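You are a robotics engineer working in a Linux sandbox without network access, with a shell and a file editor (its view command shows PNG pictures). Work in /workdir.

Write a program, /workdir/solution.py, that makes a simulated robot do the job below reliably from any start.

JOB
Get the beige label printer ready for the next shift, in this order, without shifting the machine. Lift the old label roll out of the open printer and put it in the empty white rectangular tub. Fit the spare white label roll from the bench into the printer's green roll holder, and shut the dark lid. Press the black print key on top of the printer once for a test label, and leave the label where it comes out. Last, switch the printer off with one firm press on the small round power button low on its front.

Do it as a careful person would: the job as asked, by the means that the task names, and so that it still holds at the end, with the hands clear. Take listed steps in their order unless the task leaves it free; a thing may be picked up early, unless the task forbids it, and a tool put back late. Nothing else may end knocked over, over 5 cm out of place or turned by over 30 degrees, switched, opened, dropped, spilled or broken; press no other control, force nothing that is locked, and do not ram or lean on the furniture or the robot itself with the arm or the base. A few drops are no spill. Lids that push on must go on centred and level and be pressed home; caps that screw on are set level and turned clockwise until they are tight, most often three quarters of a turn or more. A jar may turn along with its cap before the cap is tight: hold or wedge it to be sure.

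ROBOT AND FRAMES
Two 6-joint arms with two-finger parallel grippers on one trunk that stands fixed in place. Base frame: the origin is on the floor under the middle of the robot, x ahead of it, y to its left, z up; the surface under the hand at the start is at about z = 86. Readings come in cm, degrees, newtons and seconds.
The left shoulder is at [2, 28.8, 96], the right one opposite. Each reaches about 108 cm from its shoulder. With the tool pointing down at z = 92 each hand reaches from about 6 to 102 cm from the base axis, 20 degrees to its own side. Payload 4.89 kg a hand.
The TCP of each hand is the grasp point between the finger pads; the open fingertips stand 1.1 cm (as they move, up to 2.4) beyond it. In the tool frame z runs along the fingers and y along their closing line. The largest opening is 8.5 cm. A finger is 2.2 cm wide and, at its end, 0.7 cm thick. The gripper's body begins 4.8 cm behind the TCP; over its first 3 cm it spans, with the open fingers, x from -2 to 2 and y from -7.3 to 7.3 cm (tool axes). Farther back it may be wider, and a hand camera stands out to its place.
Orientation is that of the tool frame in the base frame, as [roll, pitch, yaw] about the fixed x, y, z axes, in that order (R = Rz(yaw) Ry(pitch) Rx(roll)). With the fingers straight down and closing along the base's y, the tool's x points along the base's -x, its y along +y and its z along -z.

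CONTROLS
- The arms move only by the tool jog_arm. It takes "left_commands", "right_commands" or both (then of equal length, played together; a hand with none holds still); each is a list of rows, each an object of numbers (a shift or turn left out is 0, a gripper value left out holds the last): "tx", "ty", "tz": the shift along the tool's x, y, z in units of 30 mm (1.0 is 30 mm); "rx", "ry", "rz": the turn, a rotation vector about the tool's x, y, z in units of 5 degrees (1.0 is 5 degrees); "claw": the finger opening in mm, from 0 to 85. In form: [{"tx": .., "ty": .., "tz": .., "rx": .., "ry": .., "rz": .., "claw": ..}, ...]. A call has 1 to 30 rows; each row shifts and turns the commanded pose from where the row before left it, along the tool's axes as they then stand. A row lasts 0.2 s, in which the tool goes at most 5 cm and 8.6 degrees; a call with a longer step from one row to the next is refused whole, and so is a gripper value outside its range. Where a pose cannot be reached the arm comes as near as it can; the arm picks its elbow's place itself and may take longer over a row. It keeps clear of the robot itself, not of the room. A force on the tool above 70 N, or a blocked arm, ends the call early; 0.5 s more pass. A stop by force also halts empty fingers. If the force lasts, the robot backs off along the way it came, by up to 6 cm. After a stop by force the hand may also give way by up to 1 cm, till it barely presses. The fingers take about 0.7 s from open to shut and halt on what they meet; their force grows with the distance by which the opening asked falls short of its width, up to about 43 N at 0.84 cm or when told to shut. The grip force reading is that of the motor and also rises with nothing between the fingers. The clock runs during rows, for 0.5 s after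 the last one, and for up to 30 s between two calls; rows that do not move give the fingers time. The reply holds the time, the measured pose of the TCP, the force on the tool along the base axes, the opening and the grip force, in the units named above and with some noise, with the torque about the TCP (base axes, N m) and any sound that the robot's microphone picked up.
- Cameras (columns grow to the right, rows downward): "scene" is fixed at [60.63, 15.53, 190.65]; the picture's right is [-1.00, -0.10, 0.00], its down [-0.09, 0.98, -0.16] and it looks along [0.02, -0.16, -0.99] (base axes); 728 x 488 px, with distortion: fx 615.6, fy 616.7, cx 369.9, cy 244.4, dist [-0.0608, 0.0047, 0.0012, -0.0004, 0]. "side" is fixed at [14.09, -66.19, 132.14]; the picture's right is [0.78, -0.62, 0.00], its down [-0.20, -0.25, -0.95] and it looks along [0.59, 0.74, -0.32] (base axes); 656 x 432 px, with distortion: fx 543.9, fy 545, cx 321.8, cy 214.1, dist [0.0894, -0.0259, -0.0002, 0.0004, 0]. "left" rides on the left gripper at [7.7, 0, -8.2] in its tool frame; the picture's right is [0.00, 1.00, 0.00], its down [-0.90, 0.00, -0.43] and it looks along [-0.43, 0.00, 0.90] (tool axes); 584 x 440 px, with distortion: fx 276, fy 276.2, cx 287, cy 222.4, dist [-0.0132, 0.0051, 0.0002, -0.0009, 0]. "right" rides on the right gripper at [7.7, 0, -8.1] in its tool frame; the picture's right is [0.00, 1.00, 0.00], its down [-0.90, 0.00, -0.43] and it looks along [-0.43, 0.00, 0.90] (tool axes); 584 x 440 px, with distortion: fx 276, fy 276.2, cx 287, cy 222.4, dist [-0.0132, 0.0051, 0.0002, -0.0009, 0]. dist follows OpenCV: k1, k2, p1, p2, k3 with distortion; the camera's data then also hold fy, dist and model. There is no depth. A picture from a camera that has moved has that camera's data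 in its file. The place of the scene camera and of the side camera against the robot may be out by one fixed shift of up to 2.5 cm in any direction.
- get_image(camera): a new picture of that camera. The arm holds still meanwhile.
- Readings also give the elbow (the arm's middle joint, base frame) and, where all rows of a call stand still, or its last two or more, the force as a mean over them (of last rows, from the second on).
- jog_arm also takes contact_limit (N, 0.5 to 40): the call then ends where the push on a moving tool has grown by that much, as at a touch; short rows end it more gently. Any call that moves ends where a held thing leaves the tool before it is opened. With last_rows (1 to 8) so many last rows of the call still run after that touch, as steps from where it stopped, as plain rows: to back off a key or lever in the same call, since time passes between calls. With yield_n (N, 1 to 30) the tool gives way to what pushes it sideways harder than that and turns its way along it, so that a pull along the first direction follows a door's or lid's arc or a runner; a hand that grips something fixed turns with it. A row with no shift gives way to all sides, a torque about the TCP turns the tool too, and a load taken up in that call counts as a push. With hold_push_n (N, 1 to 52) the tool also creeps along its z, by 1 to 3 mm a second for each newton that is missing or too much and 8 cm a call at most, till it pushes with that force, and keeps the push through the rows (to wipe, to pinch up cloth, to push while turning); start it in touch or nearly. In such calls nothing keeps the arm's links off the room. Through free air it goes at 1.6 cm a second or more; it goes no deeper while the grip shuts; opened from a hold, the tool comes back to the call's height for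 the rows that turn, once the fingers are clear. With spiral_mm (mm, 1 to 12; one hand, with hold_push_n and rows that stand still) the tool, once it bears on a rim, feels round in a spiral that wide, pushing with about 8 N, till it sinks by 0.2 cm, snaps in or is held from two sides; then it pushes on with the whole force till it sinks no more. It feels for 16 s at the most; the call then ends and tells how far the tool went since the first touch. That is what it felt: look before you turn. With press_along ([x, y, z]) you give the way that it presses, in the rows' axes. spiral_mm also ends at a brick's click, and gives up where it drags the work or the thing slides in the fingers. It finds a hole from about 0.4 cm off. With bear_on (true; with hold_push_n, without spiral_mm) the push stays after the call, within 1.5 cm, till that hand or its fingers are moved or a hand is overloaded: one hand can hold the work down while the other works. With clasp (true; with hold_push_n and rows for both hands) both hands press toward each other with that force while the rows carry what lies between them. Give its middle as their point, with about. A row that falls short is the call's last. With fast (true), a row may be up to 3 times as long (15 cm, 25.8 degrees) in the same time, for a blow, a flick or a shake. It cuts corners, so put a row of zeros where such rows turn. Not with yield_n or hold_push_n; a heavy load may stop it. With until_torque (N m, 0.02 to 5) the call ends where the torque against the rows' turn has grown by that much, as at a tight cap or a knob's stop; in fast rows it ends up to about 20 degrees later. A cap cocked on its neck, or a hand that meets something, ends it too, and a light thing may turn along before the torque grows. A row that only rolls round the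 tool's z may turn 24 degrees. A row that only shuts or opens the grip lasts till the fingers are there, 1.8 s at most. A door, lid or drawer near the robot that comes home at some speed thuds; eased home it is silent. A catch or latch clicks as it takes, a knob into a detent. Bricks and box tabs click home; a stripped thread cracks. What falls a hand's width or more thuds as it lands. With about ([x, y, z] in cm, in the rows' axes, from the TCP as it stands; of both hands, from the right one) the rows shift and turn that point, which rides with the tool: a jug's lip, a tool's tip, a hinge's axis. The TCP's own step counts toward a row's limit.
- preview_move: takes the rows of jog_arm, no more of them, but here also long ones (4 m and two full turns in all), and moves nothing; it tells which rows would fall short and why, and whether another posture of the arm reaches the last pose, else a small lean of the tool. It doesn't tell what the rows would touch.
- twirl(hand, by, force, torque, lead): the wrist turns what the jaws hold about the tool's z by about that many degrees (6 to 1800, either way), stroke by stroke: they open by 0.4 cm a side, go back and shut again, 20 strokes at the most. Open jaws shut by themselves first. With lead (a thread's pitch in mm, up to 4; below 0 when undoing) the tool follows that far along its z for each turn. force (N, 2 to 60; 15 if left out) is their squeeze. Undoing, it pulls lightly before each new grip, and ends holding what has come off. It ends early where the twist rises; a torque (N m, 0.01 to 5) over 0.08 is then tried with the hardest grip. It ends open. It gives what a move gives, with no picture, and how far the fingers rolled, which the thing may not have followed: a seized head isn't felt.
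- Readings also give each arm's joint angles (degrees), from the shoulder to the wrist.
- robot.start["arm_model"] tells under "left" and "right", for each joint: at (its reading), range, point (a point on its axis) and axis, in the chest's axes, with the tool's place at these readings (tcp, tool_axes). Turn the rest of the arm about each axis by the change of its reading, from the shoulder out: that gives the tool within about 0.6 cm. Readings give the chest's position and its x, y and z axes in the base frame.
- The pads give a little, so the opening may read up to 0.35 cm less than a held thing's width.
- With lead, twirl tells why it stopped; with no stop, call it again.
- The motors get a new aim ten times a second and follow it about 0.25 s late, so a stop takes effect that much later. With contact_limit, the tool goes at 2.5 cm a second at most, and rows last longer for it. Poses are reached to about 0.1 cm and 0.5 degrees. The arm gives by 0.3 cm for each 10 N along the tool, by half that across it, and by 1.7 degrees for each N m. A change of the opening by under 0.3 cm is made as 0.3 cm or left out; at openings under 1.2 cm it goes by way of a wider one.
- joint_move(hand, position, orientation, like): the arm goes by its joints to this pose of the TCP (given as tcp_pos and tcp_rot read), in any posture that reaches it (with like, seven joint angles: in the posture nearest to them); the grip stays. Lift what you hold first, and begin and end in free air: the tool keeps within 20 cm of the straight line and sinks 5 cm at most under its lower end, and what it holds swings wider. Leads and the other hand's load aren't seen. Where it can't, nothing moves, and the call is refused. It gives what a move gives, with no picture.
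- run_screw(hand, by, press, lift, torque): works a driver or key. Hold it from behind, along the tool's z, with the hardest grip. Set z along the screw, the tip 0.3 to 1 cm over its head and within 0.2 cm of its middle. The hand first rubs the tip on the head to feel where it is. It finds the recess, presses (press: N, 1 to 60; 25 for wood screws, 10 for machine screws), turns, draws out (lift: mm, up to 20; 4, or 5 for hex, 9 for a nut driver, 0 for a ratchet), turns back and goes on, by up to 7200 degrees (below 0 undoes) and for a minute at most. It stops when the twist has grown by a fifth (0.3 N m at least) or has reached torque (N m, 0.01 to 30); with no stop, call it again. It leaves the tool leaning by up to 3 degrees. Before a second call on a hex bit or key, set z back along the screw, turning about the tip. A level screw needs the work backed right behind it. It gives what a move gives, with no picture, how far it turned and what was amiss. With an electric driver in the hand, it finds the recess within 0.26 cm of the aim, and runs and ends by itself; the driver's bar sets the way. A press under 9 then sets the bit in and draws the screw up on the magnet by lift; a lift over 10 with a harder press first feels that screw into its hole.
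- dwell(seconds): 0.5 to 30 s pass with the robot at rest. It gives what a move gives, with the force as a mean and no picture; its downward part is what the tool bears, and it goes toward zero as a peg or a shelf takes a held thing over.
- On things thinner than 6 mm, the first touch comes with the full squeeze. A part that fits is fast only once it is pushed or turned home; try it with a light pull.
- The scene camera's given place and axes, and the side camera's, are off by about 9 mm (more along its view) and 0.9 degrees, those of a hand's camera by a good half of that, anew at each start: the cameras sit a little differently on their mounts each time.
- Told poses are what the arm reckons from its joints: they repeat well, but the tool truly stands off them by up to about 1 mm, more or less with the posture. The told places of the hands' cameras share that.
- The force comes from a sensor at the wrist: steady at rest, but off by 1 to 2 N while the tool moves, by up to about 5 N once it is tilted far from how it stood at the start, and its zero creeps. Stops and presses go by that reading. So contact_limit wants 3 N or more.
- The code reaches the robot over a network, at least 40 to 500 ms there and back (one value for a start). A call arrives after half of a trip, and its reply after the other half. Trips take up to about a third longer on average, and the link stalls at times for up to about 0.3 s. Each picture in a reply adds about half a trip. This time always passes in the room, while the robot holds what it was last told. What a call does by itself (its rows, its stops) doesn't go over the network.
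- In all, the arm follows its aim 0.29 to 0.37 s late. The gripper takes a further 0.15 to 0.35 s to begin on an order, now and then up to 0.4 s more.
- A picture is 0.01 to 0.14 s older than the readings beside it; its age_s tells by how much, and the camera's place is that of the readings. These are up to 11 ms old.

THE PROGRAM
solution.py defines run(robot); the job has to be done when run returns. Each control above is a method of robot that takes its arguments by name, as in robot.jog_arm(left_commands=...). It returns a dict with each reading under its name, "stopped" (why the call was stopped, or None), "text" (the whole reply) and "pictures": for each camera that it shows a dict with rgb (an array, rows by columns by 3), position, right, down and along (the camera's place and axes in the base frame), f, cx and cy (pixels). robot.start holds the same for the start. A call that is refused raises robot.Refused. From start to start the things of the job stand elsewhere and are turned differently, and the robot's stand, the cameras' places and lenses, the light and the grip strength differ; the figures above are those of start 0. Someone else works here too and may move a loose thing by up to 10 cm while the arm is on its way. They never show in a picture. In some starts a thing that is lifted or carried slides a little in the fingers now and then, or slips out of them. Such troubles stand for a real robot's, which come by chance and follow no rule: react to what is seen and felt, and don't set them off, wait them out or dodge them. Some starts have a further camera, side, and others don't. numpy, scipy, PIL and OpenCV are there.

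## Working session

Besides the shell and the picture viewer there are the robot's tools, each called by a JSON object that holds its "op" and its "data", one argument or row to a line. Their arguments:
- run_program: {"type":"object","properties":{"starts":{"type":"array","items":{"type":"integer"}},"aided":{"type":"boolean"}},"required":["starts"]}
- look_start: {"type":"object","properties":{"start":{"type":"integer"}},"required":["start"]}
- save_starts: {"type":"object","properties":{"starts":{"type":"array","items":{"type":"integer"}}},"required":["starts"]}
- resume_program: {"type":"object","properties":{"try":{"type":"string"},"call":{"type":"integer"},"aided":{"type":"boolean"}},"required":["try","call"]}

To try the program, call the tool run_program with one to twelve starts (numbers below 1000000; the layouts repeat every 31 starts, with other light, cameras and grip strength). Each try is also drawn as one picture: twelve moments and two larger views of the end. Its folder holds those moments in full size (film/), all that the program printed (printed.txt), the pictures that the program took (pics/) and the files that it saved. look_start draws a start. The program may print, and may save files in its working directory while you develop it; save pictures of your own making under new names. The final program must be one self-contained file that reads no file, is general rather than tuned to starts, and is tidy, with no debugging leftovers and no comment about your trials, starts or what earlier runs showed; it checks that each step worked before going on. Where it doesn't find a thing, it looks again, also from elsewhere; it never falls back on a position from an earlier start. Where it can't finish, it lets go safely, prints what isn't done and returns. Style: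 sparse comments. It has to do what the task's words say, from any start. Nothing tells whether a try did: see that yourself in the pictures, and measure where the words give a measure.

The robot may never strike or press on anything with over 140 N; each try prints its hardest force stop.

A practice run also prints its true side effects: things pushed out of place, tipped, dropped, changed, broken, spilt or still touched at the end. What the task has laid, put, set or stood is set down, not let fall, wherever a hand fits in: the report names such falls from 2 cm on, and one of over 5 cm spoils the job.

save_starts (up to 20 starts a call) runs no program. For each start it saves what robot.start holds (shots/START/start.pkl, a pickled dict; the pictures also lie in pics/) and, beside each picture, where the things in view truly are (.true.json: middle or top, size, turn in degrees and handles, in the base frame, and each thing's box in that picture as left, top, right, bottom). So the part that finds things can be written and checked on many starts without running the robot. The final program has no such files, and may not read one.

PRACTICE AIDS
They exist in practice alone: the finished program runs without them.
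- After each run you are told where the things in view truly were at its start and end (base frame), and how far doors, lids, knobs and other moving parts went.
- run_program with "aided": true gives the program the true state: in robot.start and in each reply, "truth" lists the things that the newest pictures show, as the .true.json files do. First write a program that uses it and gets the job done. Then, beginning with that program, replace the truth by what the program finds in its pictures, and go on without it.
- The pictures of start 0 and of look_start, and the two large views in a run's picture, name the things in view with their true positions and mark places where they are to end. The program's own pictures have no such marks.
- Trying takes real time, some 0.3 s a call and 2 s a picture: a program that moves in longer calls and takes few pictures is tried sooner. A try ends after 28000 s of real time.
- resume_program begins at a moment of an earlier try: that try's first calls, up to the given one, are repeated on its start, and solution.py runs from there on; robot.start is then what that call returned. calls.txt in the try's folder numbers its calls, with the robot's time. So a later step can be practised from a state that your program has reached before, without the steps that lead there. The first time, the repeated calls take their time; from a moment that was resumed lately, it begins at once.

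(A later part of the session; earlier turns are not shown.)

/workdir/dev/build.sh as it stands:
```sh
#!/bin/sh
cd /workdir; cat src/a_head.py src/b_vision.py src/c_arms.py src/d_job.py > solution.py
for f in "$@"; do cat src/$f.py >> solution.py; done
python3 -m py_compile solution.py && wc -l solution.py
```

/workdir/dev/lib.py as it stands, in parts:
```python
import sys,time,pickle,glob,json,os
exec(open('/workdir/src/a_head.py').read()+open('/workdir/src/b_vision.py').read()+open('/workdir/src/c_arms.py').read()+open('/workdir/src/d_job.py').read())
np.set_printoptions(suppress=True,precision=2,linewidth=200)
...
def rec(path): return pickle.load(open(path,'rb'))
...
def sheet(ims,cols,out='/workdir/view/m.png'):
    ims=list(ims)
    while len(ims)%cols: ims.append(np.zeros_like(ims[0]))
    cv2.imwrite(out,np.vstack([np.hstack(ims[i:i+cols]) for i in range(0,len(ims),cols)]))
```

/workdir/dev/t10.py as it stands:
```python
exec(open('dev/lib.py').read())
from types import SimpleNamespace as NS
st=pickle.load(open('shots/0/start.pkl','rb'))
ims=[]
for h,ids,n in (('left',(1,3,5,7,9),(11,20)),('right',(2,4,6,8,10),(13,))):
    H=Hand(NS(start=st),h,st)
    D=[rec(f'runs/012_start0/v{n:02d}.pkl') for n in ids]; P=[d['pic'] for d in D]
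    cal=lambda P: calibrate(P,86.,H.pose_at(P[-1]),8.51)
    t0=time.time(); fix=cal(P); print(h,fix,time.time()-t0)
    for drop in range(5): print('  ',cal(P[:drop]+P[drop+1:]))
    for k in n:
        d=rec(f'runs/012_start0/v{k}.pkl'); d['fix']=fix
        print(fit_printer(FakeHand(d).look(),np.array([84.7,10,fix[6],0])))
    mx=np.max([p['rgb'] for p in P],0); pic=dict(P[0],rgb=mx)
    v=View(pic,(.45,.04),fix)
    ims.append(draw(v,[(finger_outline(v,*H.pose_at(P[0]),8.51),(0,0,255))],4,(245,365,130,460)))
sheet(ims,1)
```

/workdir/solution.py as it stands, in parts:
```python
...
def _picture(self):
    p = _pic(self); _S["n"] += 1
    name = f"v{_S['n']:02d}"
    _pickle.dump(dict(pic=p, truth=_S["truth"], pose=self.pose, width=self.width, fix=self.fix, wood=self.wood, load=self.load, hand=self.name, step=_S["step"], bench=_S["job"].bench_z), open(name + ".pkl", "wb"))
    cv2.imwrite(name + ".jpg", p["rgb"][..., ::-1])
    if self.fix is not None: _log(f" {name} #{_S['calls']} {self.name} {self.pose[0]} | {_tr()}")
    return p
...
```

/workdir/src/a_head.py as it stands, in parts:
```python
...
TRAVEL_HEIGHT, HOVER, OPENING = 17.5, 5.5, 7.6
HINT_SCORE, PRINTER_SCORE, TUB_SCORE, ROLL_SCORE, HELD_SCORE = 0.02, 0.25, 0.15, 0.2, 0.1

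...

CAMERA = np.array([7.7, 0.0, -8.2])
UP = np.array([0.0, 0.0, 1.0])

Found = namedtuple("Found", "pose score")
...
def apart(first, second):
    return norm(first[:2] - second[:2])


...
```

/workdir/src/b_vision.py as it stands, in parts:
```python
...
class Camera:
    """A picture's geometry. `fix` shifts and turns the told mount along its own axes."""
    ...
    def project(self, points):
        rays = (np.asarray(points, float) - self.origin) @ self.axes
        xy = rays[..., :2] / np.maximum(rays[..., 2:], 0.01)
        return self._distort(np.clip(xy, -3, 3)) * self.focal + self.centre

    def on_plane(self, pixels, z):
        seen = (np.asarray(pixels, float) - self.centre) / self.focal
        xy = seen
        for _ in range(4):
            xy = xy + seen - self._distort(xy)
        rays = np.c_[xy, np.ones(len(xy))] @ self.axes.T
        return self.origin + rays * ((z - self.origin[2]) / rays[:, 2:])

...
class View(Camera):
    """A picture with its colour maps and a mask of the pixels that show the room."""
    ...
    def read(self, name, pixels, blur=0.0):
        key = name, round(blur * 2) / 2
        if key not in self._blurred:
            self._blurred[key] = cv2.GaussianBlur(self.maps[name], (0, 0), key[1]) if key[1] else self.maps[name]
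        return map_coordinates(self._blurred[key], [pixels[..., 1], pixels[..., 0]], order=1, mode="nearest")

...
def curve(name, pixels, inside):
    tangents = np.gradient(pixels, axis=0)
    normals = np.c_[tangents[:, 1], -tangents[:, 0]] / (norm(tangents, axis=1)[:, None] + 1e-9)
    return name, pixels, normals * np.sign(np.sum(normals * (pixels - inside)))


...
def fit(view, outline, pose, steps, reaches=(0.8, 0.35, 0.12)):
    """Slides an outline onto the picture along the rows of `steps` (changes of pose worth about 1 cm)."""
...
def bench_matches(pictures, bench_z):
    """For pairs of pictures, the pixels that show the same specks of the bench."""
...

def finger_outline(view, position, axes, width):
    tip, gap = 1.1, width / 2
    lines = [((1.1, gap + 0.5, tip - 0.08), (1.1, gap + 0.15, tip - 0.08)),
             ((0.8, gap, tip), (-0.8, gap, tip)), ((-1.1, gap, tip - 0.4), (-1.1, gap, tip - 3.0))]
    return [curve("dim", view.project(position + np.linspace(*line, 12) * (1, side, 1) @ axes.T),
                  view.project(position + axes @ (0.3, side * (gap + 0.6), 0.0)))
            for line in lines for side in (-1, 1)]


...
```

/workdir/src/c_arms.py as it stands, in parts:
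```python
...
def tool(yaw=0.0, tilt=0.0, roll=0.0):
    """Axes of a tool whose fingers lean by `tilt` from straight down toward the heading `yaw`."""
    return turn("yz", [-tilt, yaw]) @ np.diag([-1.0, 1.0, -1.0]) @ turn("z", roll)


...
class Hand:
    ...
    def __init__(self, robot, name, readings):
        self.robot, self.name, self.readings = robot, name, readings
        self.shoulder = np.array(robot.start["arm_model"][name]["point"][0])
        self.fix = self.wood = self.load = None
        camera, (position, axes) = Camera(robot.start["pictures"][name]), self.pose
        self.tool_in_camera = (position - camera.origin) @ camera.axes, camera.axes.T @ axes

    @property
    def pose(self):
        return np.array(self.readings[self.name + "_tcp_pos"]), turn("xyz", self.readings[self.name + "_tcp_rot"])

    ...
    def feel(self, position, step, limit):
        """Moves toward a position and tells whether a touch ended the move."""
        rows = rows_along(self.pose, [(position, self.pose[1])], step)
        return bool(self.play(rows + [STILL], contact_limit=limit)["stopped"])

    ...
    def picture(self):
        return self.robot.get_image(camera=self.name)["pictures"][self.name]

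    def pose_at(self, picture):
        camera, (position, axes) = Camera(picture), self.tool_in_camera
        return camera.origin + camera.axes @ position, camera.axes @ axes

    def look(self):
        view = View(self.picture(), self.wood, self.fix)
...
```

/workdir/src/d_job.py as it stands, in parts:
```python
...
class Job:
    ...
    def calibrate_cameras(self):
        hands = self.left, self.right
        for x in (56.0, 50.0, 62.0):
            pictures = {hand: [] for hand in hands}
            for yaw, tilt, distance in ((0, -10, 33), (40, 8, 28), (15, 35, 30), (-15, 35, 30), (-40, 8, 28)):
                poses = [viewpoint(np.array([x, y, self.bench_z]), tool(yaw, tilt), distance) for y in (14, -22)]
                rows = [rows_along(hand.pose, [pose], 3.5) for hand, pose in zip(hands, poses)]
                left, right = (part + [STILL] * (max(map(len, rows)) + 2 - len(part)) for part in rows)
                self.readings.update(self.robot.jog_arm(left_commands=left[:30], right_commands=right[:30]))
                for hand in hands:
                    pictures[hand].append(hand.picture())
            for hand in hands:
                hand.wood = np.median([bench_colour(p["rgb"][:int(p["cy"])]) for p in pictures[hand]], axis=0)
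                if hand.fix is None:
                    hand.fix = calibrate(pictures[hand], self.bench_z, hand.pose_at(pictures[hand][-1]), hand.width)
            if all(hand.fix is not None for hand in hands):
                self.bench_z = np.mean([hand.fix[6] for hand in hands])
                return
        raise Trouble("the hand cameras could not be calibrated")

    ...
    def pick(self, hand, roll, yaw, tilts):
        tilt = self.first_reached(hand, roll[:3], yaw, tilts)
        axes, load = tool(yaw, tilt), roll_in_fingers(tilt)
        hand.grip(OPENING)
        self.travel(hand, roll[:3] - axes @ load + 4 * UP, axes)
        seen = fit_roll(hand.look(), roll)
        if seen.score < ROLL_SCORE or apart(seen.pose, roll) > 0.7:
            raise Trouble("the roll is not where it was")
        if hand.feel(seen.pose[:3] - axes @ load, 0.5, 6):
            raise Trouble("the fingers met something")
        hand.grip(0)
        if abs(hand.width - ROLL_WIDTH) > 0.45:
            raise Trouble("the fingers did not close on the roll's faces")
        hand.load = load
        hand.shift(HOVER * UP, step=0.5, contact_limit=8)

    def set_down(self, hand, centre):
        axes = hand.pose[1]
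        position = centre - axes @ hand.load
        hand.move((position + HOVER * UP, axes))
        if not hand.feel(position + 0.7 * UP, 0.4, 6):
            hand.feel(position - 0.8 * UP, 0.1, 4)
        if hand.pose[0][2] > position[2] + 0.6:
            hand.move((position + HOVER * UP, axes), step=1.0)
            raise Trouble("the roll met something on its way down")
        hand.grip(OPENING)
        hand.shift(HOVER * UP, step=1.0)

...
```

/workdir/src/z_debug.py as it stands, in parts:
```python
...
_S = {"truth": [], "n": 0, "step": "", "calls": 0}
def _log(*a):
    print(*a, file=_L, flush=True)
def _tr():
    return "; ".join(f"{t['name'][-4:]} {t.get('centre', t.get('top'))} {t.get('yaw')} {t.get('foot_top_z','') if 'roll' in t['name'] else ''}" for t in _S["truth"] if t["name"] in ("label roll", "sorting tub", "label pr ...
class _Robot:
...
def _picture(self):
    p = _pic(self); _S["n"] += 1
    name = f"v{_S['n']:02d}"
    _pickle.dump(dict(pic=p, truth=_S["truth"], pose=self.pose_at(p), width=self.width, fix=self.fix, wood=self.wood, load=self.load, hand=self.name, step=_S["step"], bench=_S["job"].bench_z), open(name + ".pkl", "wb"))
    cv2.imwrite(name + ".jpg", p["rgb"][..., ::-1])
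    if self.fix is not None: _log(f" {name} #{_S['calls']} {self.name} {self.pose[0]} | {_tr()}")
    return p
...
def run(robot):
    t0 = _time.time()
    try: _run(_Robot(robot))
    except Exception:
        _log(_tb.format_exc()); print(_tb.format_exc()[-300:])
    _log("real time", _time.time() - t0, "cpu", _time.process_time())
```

View /workdir/view/m.png

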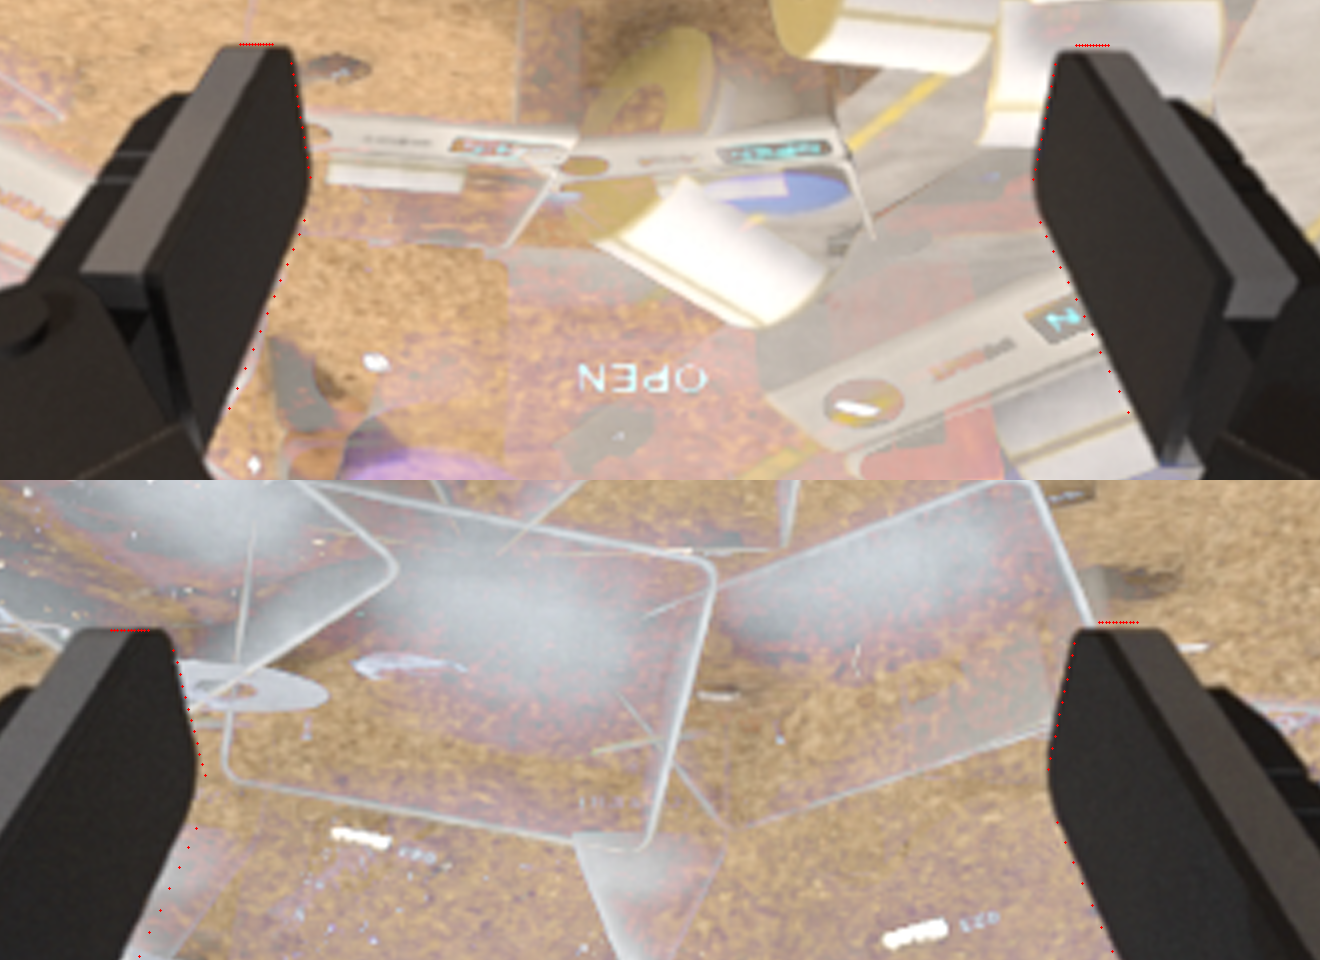

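```bash
cd /workdir && python3 - <<'E'
s=open('src/b_vision.py').read()
i=s.index('def finger_outline')
s=s[:i]+'''def finger_outline(view, pose, axes, width):
    """Pose is the TCP and a turn of the tool about the camera's axis."""
    axes = Rotation.from_rotvec(pose[3] * view.axes[:, 2], degrees=True).as_matrix() @ axes
    tip, gap = 1.1, width / 2
    lines = [((1.1, gap + 0.55, tip - 0.1), (1.1, gap + 0.15, tip - 0.1)),
             ((0.8, gap, tip), (-0.8, gap, tip)), ((-1.1, gap, tip - 0.4), (-1.1, gap, tip - 3.0))]
    return [curve("dim", view.project(pose[:3] + np.linspace(*line, 12) * (1, side, 1) @ axes.T),
                  view.project(pose[:3] + axes @ (0.3, side * (gap + 0.6), 0.0)))
            for line in lines for side in (-1, 1)]


def tool_pose(picture):
    """The tool's position and axes when a hand camera took a picture."""
    camera = Camera(picture)
    axes = camera.axes @ CAMERA_AXES.T
    return camera.origin - axes @ CAMERA, axes


def calibrate(pictures, bench_z, width):
    """A hand camera's `fix` followed by the bench's height, or None.

    The open fingers, close to the lens, give its shift and roll; the bench's grain in several views gives the rest.
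    """
    pairs = bench_matches(pictures, bench_z)
    if len(pairs) < len(pictures):
        return None

    def misses(values, fix, free):
        fix = fix.copy()
        fix[free] = values
        return np.concatenate([(Camera(b, fix).project(Camera(a, fix).on_plane(in_a, fix[6])) - in_b).ravel()
                               for a, in_a, b, in_b in pairs])

    fix, free = np.r_[np.zeros(6), bench_z], list(range(7))
    for tolerance in (5.0, 1.5, 0.6):
        fix = least_squares(misses, fix, loss="cauchy", f_scale=tolerance, args=(fix, free)).x
    position, axes = tool_pose(pictures[0])
    brightest, free = dict(pictures[0], rgb=np.max([picture["rgb"] for picture in pictures], axis=0)), [3, 4, 6]
    for reaches in ((0.5, 0.2, 0.08), (0.15, 0.06), (0.06, 0.04), (0.04,)):
        view = View(brightest, (0, 0), fix)
        steps = np.r_[np.c_[view.axes.T * [[1], [1], [2]], np.zeros(3)], [[0, 0, 0, 12]]]
        seen = fit(view, lambda v, pose: finger_outline(v, pose, axes, width), [*position, 0], steps, reaches).pose
        fix[:3] -= (seen[:3] - position) @ view.axes
        fix[5] -= seen[3]
        solution = least_squares(misses, fix[free], loss="cauchy", f_scale=0.6, args=(fix, free))
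        fix[free] = solution.x
    return fix if np.median(np.abs(solution.fun)) < 1.2 else None


'''
open('src/b_vision.py','w').write(s)
s=open('src/a_head.py').read()
s=s.replace("CAMERA = np.array([7.7, 0.0, -8.2])\n","CAMERA = np.array([7.7, 0.0, -8.2])\nCAMERA_AXES = Rotation.from_euler(\"zy\", [90, -25.5], degrees=True).as_matrix()\n")
open('src/a_head.py','w').write(s)
s=open('src/c_arms.py').read()
s=s.replace('''        camera, (position, axes) = Camera(robot.start["pictures"][name]), self.pose
        self.tool_in_camera = (position - camera.origin) @ camera.axes, camera.axes.T @ axes
''','')
s=s.replace('''    def pose_at(self, picture):
        camera, (position, axes) = Camera(picture), self.tool_in_camera
        return camera.origin + camera.axes @ position, camera.axes @ axes

''','')
open('src/c_arms.py','w').write(s)
s=open('src/d_job.py').read()
s=s.replace("hand.pose_at(pictures[hand][-1]), ","")
open('src/d_job.py','w').write(s)
s=open('src/z_debug.py').read()
s=s.replace("pose=self.pose_at(p),","pose=self.pose,")
open('src/z_debug.py','w').write(s)
s=open('dev/t10.py').read()
s=s.replace("calibrate(P,86.,H.pose_at(P[-1]),8.51)","calibrate(P,86.,8.51)").replace("finger_outline(v,*H.pose_at(P[0]),8.51)","finger_outline(v,np.r_[tool_pose(P[0])[0],0],tool_pose(P[0])[1],8.51)")
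s+='''
print(CAMERA_AXES.T)
for f in sorted(glob.glob('runs/012_start0/v*.pkl')):
    d=rec(f); p,R=tool_pose(d['pic']); print(f[-7:-4],d['hand'][0],(p-d['pose'][0]),Rotation.from_matrix(d['pose'][1].T@R).as_rotvec(degrees=True))
'''
open('dev/t10.py','w').write(s)
E
python3 dev/t10.py; cat runs/012_start0/pics/021_left.json 2>/dev/null | head -30; ls runs/012_start0/pics | head -20
```

```text
left [-0.44  0.48 -0.93 -0.26 -0.25 -0.5  86.  ] 1.2532615661621094
   [-0.45  0.47 -0.91 -0.27 -0.22 -0.51 86.01]
   [-0.42  0.47 -0.93 -0.22 -0.34 -0.33 86.  ]
   [-0.43  0.47 -0.94 -0.29 -0.27 -0.5  86.  ]
   [-0.44  0.48 -0.93 -0.24 -0.26 -0.49 85.98]
   [-0.42  0.47 -0.94 -0.29 -0.33 -0.49 85.98]
Found(pose=array([84.71,  9.99, 86.  ,  0.26]), score=np.float32(0.58732307))
Found(pose=array([84.72,  9.95, 86.  ,  0.11]), score=np.float32(0.5862818))
right [ 0.02 -0.16  1.   -0.26  0.27 -0.73 86.09] 1.3602426052093506
   [-0.06 -0.14  1.12 -0.18  0.49 -0.94 86.1 ]
   [ 0.05 -0.22  1.   -0.3   0.07 -0.3  86.08]
   [ 0.01 -0.17  1.   -0.31  0.29 -0.74 86.1 ]
   [ 0.01 -0.16  1.02 -0.24  0.27 -0.68 86.08]
   [ 0.03 -0.17  1.   -0.3   0.17 -0.65 86.08]
Found(pose=array([84.82,  9.94, 86.09,  0.85]), score=np.float32(0.6115569))
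[[ 0.    1.    0.  ]
 [-0.9   0.   -0.43]
 [-0.43  0.    0.9 ]]
v01 l [-0.01 -0.02  0.05] [ 0.12 -0.09  0.03]
v02 r [ 0.06 -0.06  0.03] [ 0.12 -0.05  0.05]
v03 l [ 0.01 -0.   -0.01] [0.06 0.11 0.12]
v04 r [ 0.09 -0.06 -0.06] [0.16 0.07 0.1 ]
v05 l [0.02 0.03 0.01] [ 0.03  0.08 -0.06]
v06 r [ 0.12 -0.02  0.04] [ 0.1   0.08 -0.04]
v07 l [0.04 0.01 0.02] [ 0.01 -0.04 -0.08]
v08 r [ 0.08 -0.09  0.07] [ 0.06 -0.1  -0.04]
v09 l [ 0.   -0.02  0.02] [ 0.03 -0.17  0.  ]
v10 r [ 0.09 -0.04  0.03] [ 0.04 -0.12 -0.06]
v11 l [-0.01  0.02 -0.02] [ 0.08 -0.01  0.07]
v12 r [ 0.08 -0.08  0.02] [ 0.1  -0.03  0.05]
v13 r [ 0.09 -0.07  0.02] [ 0.12 -0.04 -0.02]
v14 r [ 0.11 -0.07  0.03] [ 0.1  -0.1  -0.01]
v15 r [ 0.09 -0.02  0.  ] [ 0.09 -0.07  0.08]
v16 r [ 0.11 -0.07  0.  ] [ 0.08 -0.07  0.05]
v17 r [ 0.09 -0.06  0.  ] [ 0.09 -0.07  0.02]
v18 l [-0.01 -0.02  0.02] [ 0.1  -0.14  0.04]
v19 l [ 0.   -0.02  0.01] [ 0.07 -0.02  0.02]
v20 l [-0.03 -0.01  0.06] [ 0.11 -0.08 -0.02]
v21 l [ 0.01 -0.    0.04] [0.12 0.01 0.02]
000_left.json
000_left.png
000_right.json
000_right.png
000_scene.json
000_scene.png
000_side.json
000_side.png
002_left.json
002_left.png
003_right.json
003_right.png
006_left.json
006_left.png
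007_right.json
007_right.png
009_left.json
009_left.png
010_right.json
010_right.png
```

```bash
cd /workdir && python3 - <<'E'
s=open('src/b_vision.py').read()
s=s.replace('''def finger_outline(view, pose, axes, width):
    """Pose is the TCP and a turn of the tool about the camera's axis."""
    axes = Rotation.from_rotvec(pose[3] * view.axes[:, 2], degrees=True).as_matrix() @ axes
''','''def finger_outline(view, pose, axes, width):
''')
s=s.replace("[3, 4, 6]","[3, 4, 5, 6]")
s=s.replace('''        steps = np.r_[np.c_[view.axes.T * [[1], [1], [2]], np.zeros(3)], [[0, 0, 0, 12]]]
''','''        steps = view.axes.T * [[1], [1], [2]]
''').replace("[*position, 0], steps","position, steps").replace("        fix[5] -= seen[3]\n","").replace("(seen[:3] - position)","(seen - position)")
s=s.replace("give its shift and roll;","give its shift;")
s=s.replace("((0.5, 0.2, 0.08), (0.15, 0.06), (0.06, 0.04), (0.04,))","((0.5, 0.2, 0.08), (0.15, 0.06), (0.05,))")
open('src/b_vision.py','w').write(s)
s=open('src/d_job.py').read()
s=s.replace("for yaw, tilt, distance in ((0, -10, 33), (40, 8, 28), (15, 35, 30), (-15, 35, 30), (-40, 8, 28)):","for yaw, tilt, aside in ((0, -10, 0), (40, 8, -7), (0, 32, -9), (0, 32, 9), (-40, 8, 7)):")
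s=s.replace("np.array([x, y, self.bench_z]), tool(yaw, tilt), distance)","np.array([x, y + aside, self.bench_z]), tool(yaw, tilt), 30)")
s=s.replace("hand.feel(seen.pose[:3] - axes @ load, 0.5, 6)","hand.feel(roll[:3] - axes @ load, 0.5, 6)")
s=s.replace("if seen.score < ROLL_SCORE or apart(seen.pose, roll) > 0.7:","if seen.score < 0.1 or apart(seen.pose, roll) > 1.2:")
s=s.replace("position[2] + 0.6:","position[2] + 1.5:")
open('src/d_job.py','w').write(s)
s=open('src/a_head.py').read()
s=s.replace("0.15, 0.2, 0.1","0.15, 0.2, 9")
open('src/a_head.py','w').write(s)
s=open('src/z_debug.py').read()
s=s.replace('''        _log(_tb.format_exc()); print(_tb.format_exc()[-300:])''','''        _log(_tb.format_exc()); print(_tb.format_exc()[-90:])
        robot = _Robot(robot); robot.dwell(seconds=2); _S["job"].left.picture(); _S["job"].right.picture(); robot.get_image(camera="scene"); _log(_tr())''')
s=s.replace('''    return "; ".join(f"{t['name'][-4:]} {t.get('centre', t.get('top'))} {t.get('yaw')} {t.get('foot_top_z','') if 'roll' in t['name'] else ''}" for t in _S["truth"] if t["name"] in ("label roll", "sorting tub", "label printer"))''','''    now = [f"{t['name'][-4:]} {t.get('centre', t.get('top'))} {t.get('yaw')}" for t in _S["truth"] if t["name"] in ("label roll", "label printer") or t["name"] == "sorting tub" and "top" in t]
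    new = [x for x in now if x not in _S.get("old", [])]; _S["old"] = now
    return "; ".join(new)''')
open('src/z_debug.py','w').write(s)
E
dev/build.sh z_debug
```

```text
890 solution.py
```

{"op": "run_program", "data": {
  "starts": [1,2,3,4],
  "aided": true
}}

```text
start 1: the program ran to its end; ended at 210 s after 124 calls; force stops 0; side effects: none; picture: runs/013_start1/film.png
truly, at the start (base frame, cm): label roll middle [79.7, 15.0, 90.4], turned -90.0 degrees; sorting tub top [57.6, -10.1, 86.2], turned 176.0 degrees; label roll middle [62.3, 31.0, 89.5], turned -90.0 degrees; printer lid middle [86.7, 15.0, 102.6], turned to 78.0 degrees (shut 0.0, open 105.0); print key middle [70.5, 11.0, 94.7], slid to -0.0 (shut 0.0, open 0.2); printer power key middle [68.5, 11.0, 88.5], slid to -0.0 (shut 0.0, open 0.2); label printer middle [77.2, 15.0, 90.7], turned -90.0 degrees; jar lid middle [77.0, 32.0, 93.1], turned -90.0 degrees
truly, at the end (base frame, cm): label roll middle [57.8, -10.0, 89.9], turned -94.0 degrees; sorting tub top [57.6, -10.1, 86.2], turned 176.0 degrees; label roll middle [79.7, 14.9, 90.3], turned -90.0 degrees; printer lid middle [80.1, 15.0, 95.6], turned to -0.0 degrees (shut 0.0, open 105.0); print key middle [70.5, 11.0, 94.7], slid to -0.0 (shut 0.0, open 0.2); printer power key middle [68.5, 11.0, 88.5], slid to -0.0 (shut 0.0, open 0.2); label printer middle [77.2, 15.0, 90.7], turned -90.0 degrees; sponge middle [40.0, -47.0, 87.6]; bagged spoon middle [68.4, -55.0, 86.7], turned -70.0 degrees; bag of air fittings middle [71.9, -45.0, 87.5], turned -75.0 degrees; jar lid middle [77.0, 32.0, 93.1], turned -90.0 degrees
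truly, parts that move: printer lid turns from 0 (shut) to 105 (open) degrees: 78 at the start, -0 to 78 on the way, -0 at the end; print key slides from 0 (shut) to 2 (open) mm: -0 at the start, -0 to -0 on the way, -0 at the end; printer power key slides from 0 (shut) to 2 (open) mm: -0 at the start, -0 to -0 on the way, -0 at the end; spray bottle trigger turns from 0 (shut) to 20 (open) degrees: -0 at the start, -0 to -0 on the way, -0 at the end; power strip switch turns from -12 (shut) to 12 (open) degrees: 12 at the start, 12 to 12 on the way, 12 at the end

start 2: the program ran to its end; ended at 217 s after 116 calls; force stops 0; side effects: none; picture: runs/013_start2/film.png
truly, at the start (base frame, cm): label roll middle [84.7, 10.0, 90.4], turned -90.0 degrees; sorting tub top [63.9, -21.3, 86.2], turned -177.0 degrees; label roll middle [67.3, 26.0, 89.5], turned -90.0 degrees; printer lid middle [91.7, 10.0, 102.6], turned to 78.0 degrees (shut 0.0, open 105.0); print key middle [75.5, 6.0, 94.7], slid to -0.0 (shut 0.0, open 0.2); printer power key middle [73.5, 6.0, 88.5], slid to -0.0 (shut 0.0, open 0.2); label printer middle [82.2, 10.0, 90.7], turned -90.0 degrees; sorting tub middle [63.9, -21.3, 88.0], turned -177.0 degrees
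truly, at the end (base frame, cm): label roll middle [64.0, -21.4, 89.9], turned -87.0 degrees; sorting tub top [63.9, -21.3, 86.2], turned -177.0 degrees; label roll middle [84.7, 10.0, 90.3], turned -90.0 degrees; printer lid middle [85.1, 10.0, 95.6], turned to -0.0 degrees (shut 0.0, open 105.0); print key middle [75.5, 6.0, 94.7], slid to -0.0 (shut 0.0, open 0.2); printer power key middle [73.5, 6.0, 88.5], slid to -0.0 (shut 0.0, open 0.2); label printer middle [82.2, 10.0, 90.7], turned -90.0 degrees; sponge middle [45.0, -52.0, 87.6]; sorting tub middle [63.9, -21.3, 88.0], turned -177.0 degrees
truly, parts that move: printer lid turns from 0 (shut) to 105 (open) degrees: 78 at the start, -0 to 78 on the way, -0 at the end; print key slides from 0 (shut) to 2 (open) mm: -0 at the start, -0 to -0 on the way, -0 at the end; printer power key slides from 0 (shut) to 2 (open) mm: -0 at the start, -0 to -0 on the way, -0 at the end; power strip switch turns from -12 (shut) to 12 (open) degrees: 12 at the start, 12 to 12 on the way, 12 at the end

start 3: the program ran to its end; ended at 209 s after 116 calls; force stops 0; side effects: none; picture: runs/013_start3/film.png
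truly, at the start (base frame, cm): label roll middle [79.7, 5.0, 90.4], turned -90.0 degrees; sorting tub top [75.4, -34.8, 86.2], turned 3.0 degrees; label roll middle [62.3, 21.0, 89.5], turned -90.0 degrees; printer lid middle [86.7, 5.0, 102.6], turned to 78.0 degrees (shut 0.0, open 105.0); print key middle [70.5, 1.0, 94.7], slid to -0.0 (shut 0.0, open 0.2); printer power key middle [68.5, 1.0, 88.5], slid to -0.0 (shut 0.0, open 0.2); label printer middle [77.2, 5.0, 90.7], turned -90.0 degrees
truly, at the end (base frame, cm): label roll middle [76.1, -34.8, 89.9], turned -86.0 degrees; label roll middle [79.7, 4.9, 90.3], turned -90.0 degrees; printer lid middle [80.1, 5.0, 95.6], turned to -0.0 degrees (shut 0.0, open 105.0); print key middle [70.5, 1.0, 94.7], slid to -0.0 (shut 0.0, open 0.2); printer power key middle [68.5, 1.0, 88.5], slid to -0.0 (shut 0.0, open 0.2); label printer middle [77.2, 5.0, 90.7], turned -90.0 degrees; sponge middle [40.0, -57.0, 87.6]
truly, parts that move: printer lid turns from 0 (shut) to 105 (open) degrees: 78 at the start, -0 to 78 on the way, -0 at the end; print key slides from 0 (shut) to 2 (open) mm: -0 at the start, -0 to -0 on the way, -0 at the end; printer power key slides from 0 (shut) to 2 (open) mm: -0 at the start, -0 to -0 on the way, -0 at the end; spray bottle trigger turns from 0 (shut) to 20 (open) degrees: -0 at the start, -0 to -0 on the way, -0 at the end; power strip switch turns from -12 (shut) to 12 (open) degrees: 12 at the start, 12 to 12 on the way, 12 at the end

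start 4: the program ran to its end; ended at 247 s after 123 calls; force stops 0; side effects: none; picture: runs/013_start4/film.png
truly, at the start (base frame, cm): label roll middle [84.7, 15.0, 90.4], turned -90.0 degrees; sorting tub top [74.4, -11.4, 86.2], turned 85.0 degrees; label roll middle [67.3, 31.0, 89.5], turned -90.0 degrees; printer lid middle [91.7, 15.0, 102.6], turned to 78.0 degrees (shut 0.0, open 105.0); print key middle [75.5, 11.0, 94.7], slid to -0.0 (shut 0.0, open 0.2); printer power key middle [73.5, 11.0, 88.5], slid to -0.0 (shut 0.0, open 0.2); label printer middle [82.2, 15.0, 90.7], turned -90.0 degrees
truly, at the end (base frame, cm): label roll middle [73.1, -11.3, 90.0], turned -96.0 degrees; sorting tub top [74.4, -11.4, 86.2], turned 85.0 degrees; label roll middle [84.7, 14.9, 90.3], turned -90.0 degrees; printer lid middle [85.1, 15.0, 95.6], turned to -0.0 degrees (shut 0.0, open 105.0); print key middle [75.5, 11.0, 94.7], slid to -0.0 (shut 0.0, open 0.2); printer power key middle [73.5, 11.0, 88.5], slid to -0.0 (shut 0.0, open 0.2); label printer middle [82.2, 15.0, 90.7], turned -90.0 degrees; sponge middle [45.0, -47.0, 87.6]
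truly, parts that move: printer lid turns from 0 (shut) to 105 (open) degrees: 78 at the start, -0 to 78 on the way, -0 at the end; print key slides from 0 (shut) to 2 (open) mm: -0 at the start, -0 to -0 on the way, -0 at the end; printer power key slides from 0 (shut) to 2 (open) mm: -0 at the start, -0 to -0 on the way, -0 at the end; spray bottle trigger turns from 0 (shut) to 20 (open) degrees: -0 at the start, -0 to -0 on the way, -0 at the end; power strip switch turns from -12 (shut) to 12 (open) degrees: 12 at the start, 12 to 12 on the way, 12 at the end
```

```bash
cd /workdir && cut -c1-170 runs/013_start1/log.txt | grep -v 'first_reached\|look_past' | sed 's/contact_limit/cl/;s/stopped in row/stop/'; for n in 2 3 4; do grep -h 'last_rows\|real time\|calibrate\| ! ' runs/013_start$n/log.txt | cut -c1-170; done
```

```text
== survey t 0.0 call 0
   calibrate: [ 0.09 -0.59 -0.08 -0.38 -0.65 -0.05 86.01]
   calibrate: [ 0.2   0.11  0.23 -0.17  0.15  0.06 85.98]
   find_printer: [78.31 14.25 86.   -0.46] s0.52 | [122.16 -16.75  86.    -5.77] s0.04
   find_printer: [86.23 11.08 86.   -0.08] s0.27 | [ 83.24 -12.23  86.    71.36] s0.12
 v11 #20 left [ 74.46  14.24 106.17] | roll [79.7, 15.0, 90.4] -90.0;  tub [57.6, -10.1, 86.2] 176.0; roll [62.3, 31.0, 89.5] -90.0; nter [77.2, 15.0, 90.7] -90.0
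   find_printer: [79.71 14.9  86.   -0.11] s0.79 | [ 77.25  23.82  86.   -56.36] s0.00
== remove_old_roll t 25.3 call 20
   find_tub: [ 56.13 -11.13  86.   175.81] s0.50 | [ 70.59 -46.82  86.   104.38] s0.15
   find_tub: [ 62.15 -15.27  86.   174.43] s0.31 | [ 76.79 -54.28  86.   199.7 ] s0.05
 v12 #25 right [ 57.19 -11.15 105.35] | 
   find_tub: [ 57.78 -10.04  86.   175.75] s0.86 | [ 79.51  24.15  86.   179.41] s0.00
 v13 #30 right [ 73.24  14.92 106.64] | 
   find_printer: [79.75 15.02 86.   -0.35] s0.48 | [ 77.92  23.88  86.   -48.2 ] s0.00
   fit_roll: [79.46 15.19 91.03 -0.55  3.72] s0.40
  #33 t42.5 right 1 {} -> [73.23, 14.93, 106.61] F[-0.4, 0.3, 0.4] w7.64 None 
 v14 #36 right [79.21 15.03 97.9 ] | 
   fit_roll: [79.66 15.06 90.4  -0.47  0.  ] s0.58
  #37 t47.7 right 9 {'cl': 6} -> [79.22, 14.99, 94.01] F[-0.8, 0.0, 0.3] w7.64 None 
  #38 t49.8 right 1 {} -> [79.22, 15.0, 94.02] F[-0.6, 0.2, 0.2] w6.19 None 
  #40 t53.8 right 12 {'cl': 8} -> [79.21, 15.02, 99.48] F[-0.6, 0.2, -1.9] w6.19 None 
 v15 #44 right [ 61.79 -10.12 105.44] | roll [61.6, -10.1, 101.8] -90.0
   find_tub: [57.59 -9.97 86.   -4.07] s0.97 | [ 80.45  29.78  86.   216.08] s0.00
 v16 #47 right [57.79 -9.9  99.  ] | roll [57.6, -9.9, 95.3] -94.0
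   fit_tub: [57.84 -9.99 86.   -4.03] s0.86
  #49 t66.9 right 13 {'cl': 6} -> [57.76, -10.0, 94.22] F[-0.2, 0.0, -1.5] w6.19 None 
  #50 t69.5 right 17 {'cl': 4} -> [57.78, -10.0, 93.66] F[-0.2, 0.1, -1.6] w6.19 stop 10 (right hand): the forc 
  #51 t70.8 right 1 {} -> [57.78, -10.0, 93.68] F[-0.1, 0.1, 0.2] w7.67 None 
 v17 #56 right [ 59.42  -9.92 104.48] | roll [57.8, -10.0, 89.9] -94.0
   fit_roll: [57.24 -9.86 89.9  -4.3   0.  ] s0.27
== fit_spare_roll t 75.3 call 56
   find_rolls: [60.81 30.64 89.6   0.19  0.  ] s0.59 | [78.44 14.65 89.6   0.38  0.  ] s0.47
   find_rolls: [ 67.02  29.96  89.6  183.62   0.  ] s0.34 | [ 93.82 -19.54  89.6  158.51   0.  ] s0.20
 v18 #60 left [ 62.62  30.62 104.14] | 
   find_rolls: [62.3  30.94 89.6  -0.18  0.  ] s0.67 | [ 90.21  17.43  89.6  167.89   0.  ] s0.32
  #62 t90.8 left 1 {} -> [62.61, 30.63, 104.16] F[0.3, 0.1, 0.0] w7.64 None 
 v19 #65 left [62.   30.92 97.06] | 
   fit_roll: [62.32 30.94 89.6   0.16  0.  ] s0.78
  #66 t96.0 left 10 {'cl': 6} -> [62.01, 30.92, 93.07] F[0.1, 0.3, -0.3] w7.64 None 
  #67 t98.1 left 1 {} -> [62.0, 30.91, 93.06] F[-0.3, -0.1, 0.5] w6.19 None 
  #69 t102.1 left 12 {'cl': 8} -> [61.98, 30.97, 98.47] F[0.6, 0.2, -1.9] w6.19 None 
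 v20 #72 left [ 75.92  15.02 106.36] | roll [75.9, 15.0, 102.8] -91.0
   find_printer: [79.72 14.89 86.   -0.12] s0.85 | [78.32 26.26 86.   17.93] s0.03
 v21 #75 left [79.46 14.96 99.4 ] | roll [79.7, 15.0, 95.9] -90.0
   fit_printer: [79.68 14.96 86.    0.03] s0.49
  #77 t114.3 left 13 {'cl': 6} -> [79.45, 14.8, 94.59] F[-0.4, -0.2, -1.5] w6.19 None 
  #78 t117.3 left 17 {'cl': 4} -> [79.42, 14.85, 93.89] F[0.6, -0.5, -2.0] w6.19 stop 12 (left hand): the force 
  #79 t118.4 left 1 {} -> [79.42, 14.85, 93.9] F[0.3, -0.5, -0.3] w7.67 None 
 v22 #85 left [ 75.81  14.94 106.26] | roll [79.7, 14.9, 90.3] -90.0
   find_printer: [79.7  14.87 86.   -0.16] s0.82 | [78.24 26.35 86.   18.46] s0.02
   fit_roll: [79.46 14.71 90.77 -0.38 -0.46] s0.69
== shut_lid t 124.4 call 85
  #86 t127.5 left 1 {} -> [75.82, 14.94, 106.27] F[-0.1, -0.1, 0.2] w0.0 None 
  #90 t142.9 left 23 {'cl': 12} -> [74.17, 14.82, 101.3] F[0.9, -0.4, 0.0] w0.0 None 
  #91 t144.0 left 2 {'cl': 12} -> [73.99, 14.8, 101.31] F[0.8, -0.3, 0.2] w0.0 None 
  #92 t145.9 left 6 {'cl': 8} -> [73.94, 14.86, 99.36] F[0.5, -0.7, -0.4] w0.0 None 
  #93 t148.8 left 14 {'cl': 6} -> [73.93, 14.86, 98.8] F[0.9, -0.7, 0.9] w0.0 stop 11 (left hand): the force 
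 v23 #97 left [ 75.81  14.9  106.25] | 
   find_printer: [79.71 14.88 86.   -0.17] s0.81 | [83.4   6.36 86.    6.1 ] s0.00
== print_label t 152.2 call 97
  #99 t156.7 left 2 {'cl': 6} -> [71.11, 10.95, 98.15] F[0.1, -0.2, -0.5] w0.0 None 
  #100 t161.7 left 26 {'cl': 5, 'last_rows': 3} -> [71.09, 10.91, 98.54] F[0.2, -0.4, -0.4] w0.0 None click
 v24 #104 left [ 75.93  14.92 106.28] | 
   find_printer: [79.7  14.87 86.   -0.1 ] s0.78 | [78.24 26.39 86.   18.3 ] s0.01
== switch_off t 166.3 call 104
  #107 t174.0 right 1 {} -> [40.01, -42.02, 115.89] F[-0.6, 0.9, -0.2] w0.0 None 
 v25 #112 right [ 73.12  14.95 106.59] | 
   find_printer: [79.8  15.04 86.   -0.22] s0.45 | [100.92  -4.31  86.    76.02] s0.06
  #114 t191.4 right 7 {'cl': 6} -> [65.04, 9.95, 89.23] F[-1.1, 0.2, 0.2] w0.0 None 
  #115 t192.5 right 2 {'cl': 6} -> [65.5, 9.86, 89.27] F[-1.5, -0.1, 0.0] w0.0 None 
  #116 t197.7 right 25 {'cl': 5, 'last_rows': 3} -> [65.0, 9.89, 89.35] F[-0.6, 0.4, -0.3] w0.0 None click
 v26 #122 right [ 73.32  15.09 106.6 ] | 
real time 397.4033727645874 cpu 24.409249224
   calibrate: [-0.11 -0.17  0.52 -0.62  0.35  0.35 85.97]
   calibrate: [-0.36 -0.6   0.82 -0.44  0.32 -0.11 85.97]
  #93 t167.2 left 26 {'contact_limit': 5, 'last_rows': 3} -> [76.08, 5.99, 98.52] F[0.5, -0.1, -0.2] w0.0 None click
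  #109 t205.2 right 26 {'contact_limit': 5, 'last_rows': 3} -> [70.06, 4.72, 89.24] F[-0.8, 0.4, -0.6] w0.0 None click
real time 392.1231424808502 cpu 24.190703333
   calibrate: [ 0.05 -0.39  0.71 -0.59  0.26  0.05 85.96]
   calibrate: [-0.14 -0.01 -0.16 -0.46 -0.23  0.13 86.02]
  #95 t162.3 left 26 {'contact_limit': 5, 'last_rows': 3} -> [71.06, 0.85, 98.56] F[-0.1, 1.3, -0.1] w0.0 None click
  #110 t198.5 right 26 {'contact_limit': 5, 'last_rows': 3} -> [65.03, -0.21, 89.27] F[0.3, 0.7, 0.0] w0.0 None click
real time 389.1446924209595 cpu 25.253849463
   calibrate: [ 0.32  0.08  0.19  0.24  0.06 -0.08 85.92]
   calibrate: [-0.12 -0.1   1.08 -0.06  0.87 -0.55 85.95]
  #100 t191.9 left 25 {'contact_limit': 5, 'last_rows': 3} -> [76.17, 10.98, 98.49] F[0.7, 0.7, -0.7] w0.0 None click
  #116 t233.5 right 25 {'contact_limit': 5, 'last_rows': 3} -> [70.03, 9.67, 89.22] F[-1.1, -0.6, 0.3] w0.0 None click
real time 427.9593186378479 cpu 24.653784776
```

View /workdir/runs/013_start1/film.png

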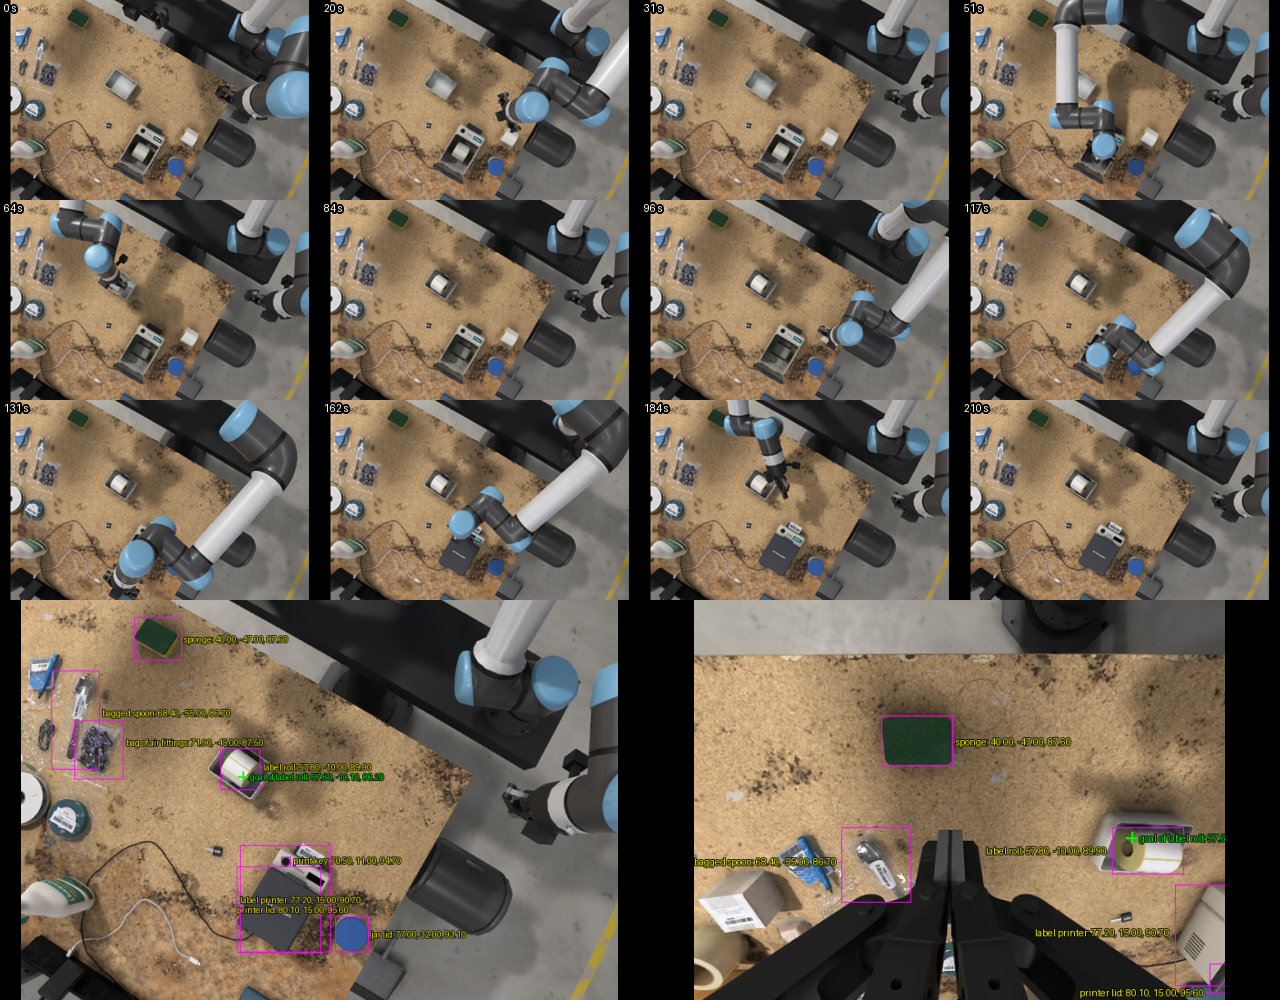

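```bash
cd /workdir && grep -n 'last_rows' runs/013_start1/calls.txt | cut -c1-100,2000-2400 | head; tail -12 runs/013_start1/calls.txt | cut -c1-200; cat > dev/t11.py <<'E'
exec(open('dev/lib.py').read())
ims=[]
for r in sys.argv[1:]:
    F=sorted(glob.glob(f'runs/{r}/v*.pkl'))
    for f in F[-5:]:
        d=rec(f); ims.append(d['pic']['rgb'][20:300,130:460,::-1])
sheet(ims,5)
E
python3 dev/t11.py 013_start{1,2,3,4}
```

```text
113 183.9 s jog_arm
114 191.4 s jog_arm
115 192.5 s jog_arm
116 197.7 s jog_arm
117 200.0 s jog_arm
118 201.0 s jog_arm
119 201.1 s preview_move
120 201.2 s preview_move
121 203.9 s jog_arm
122 204.0 s get_image
123 208.9 s jog_arm
124 210.0 s jog_arm
```

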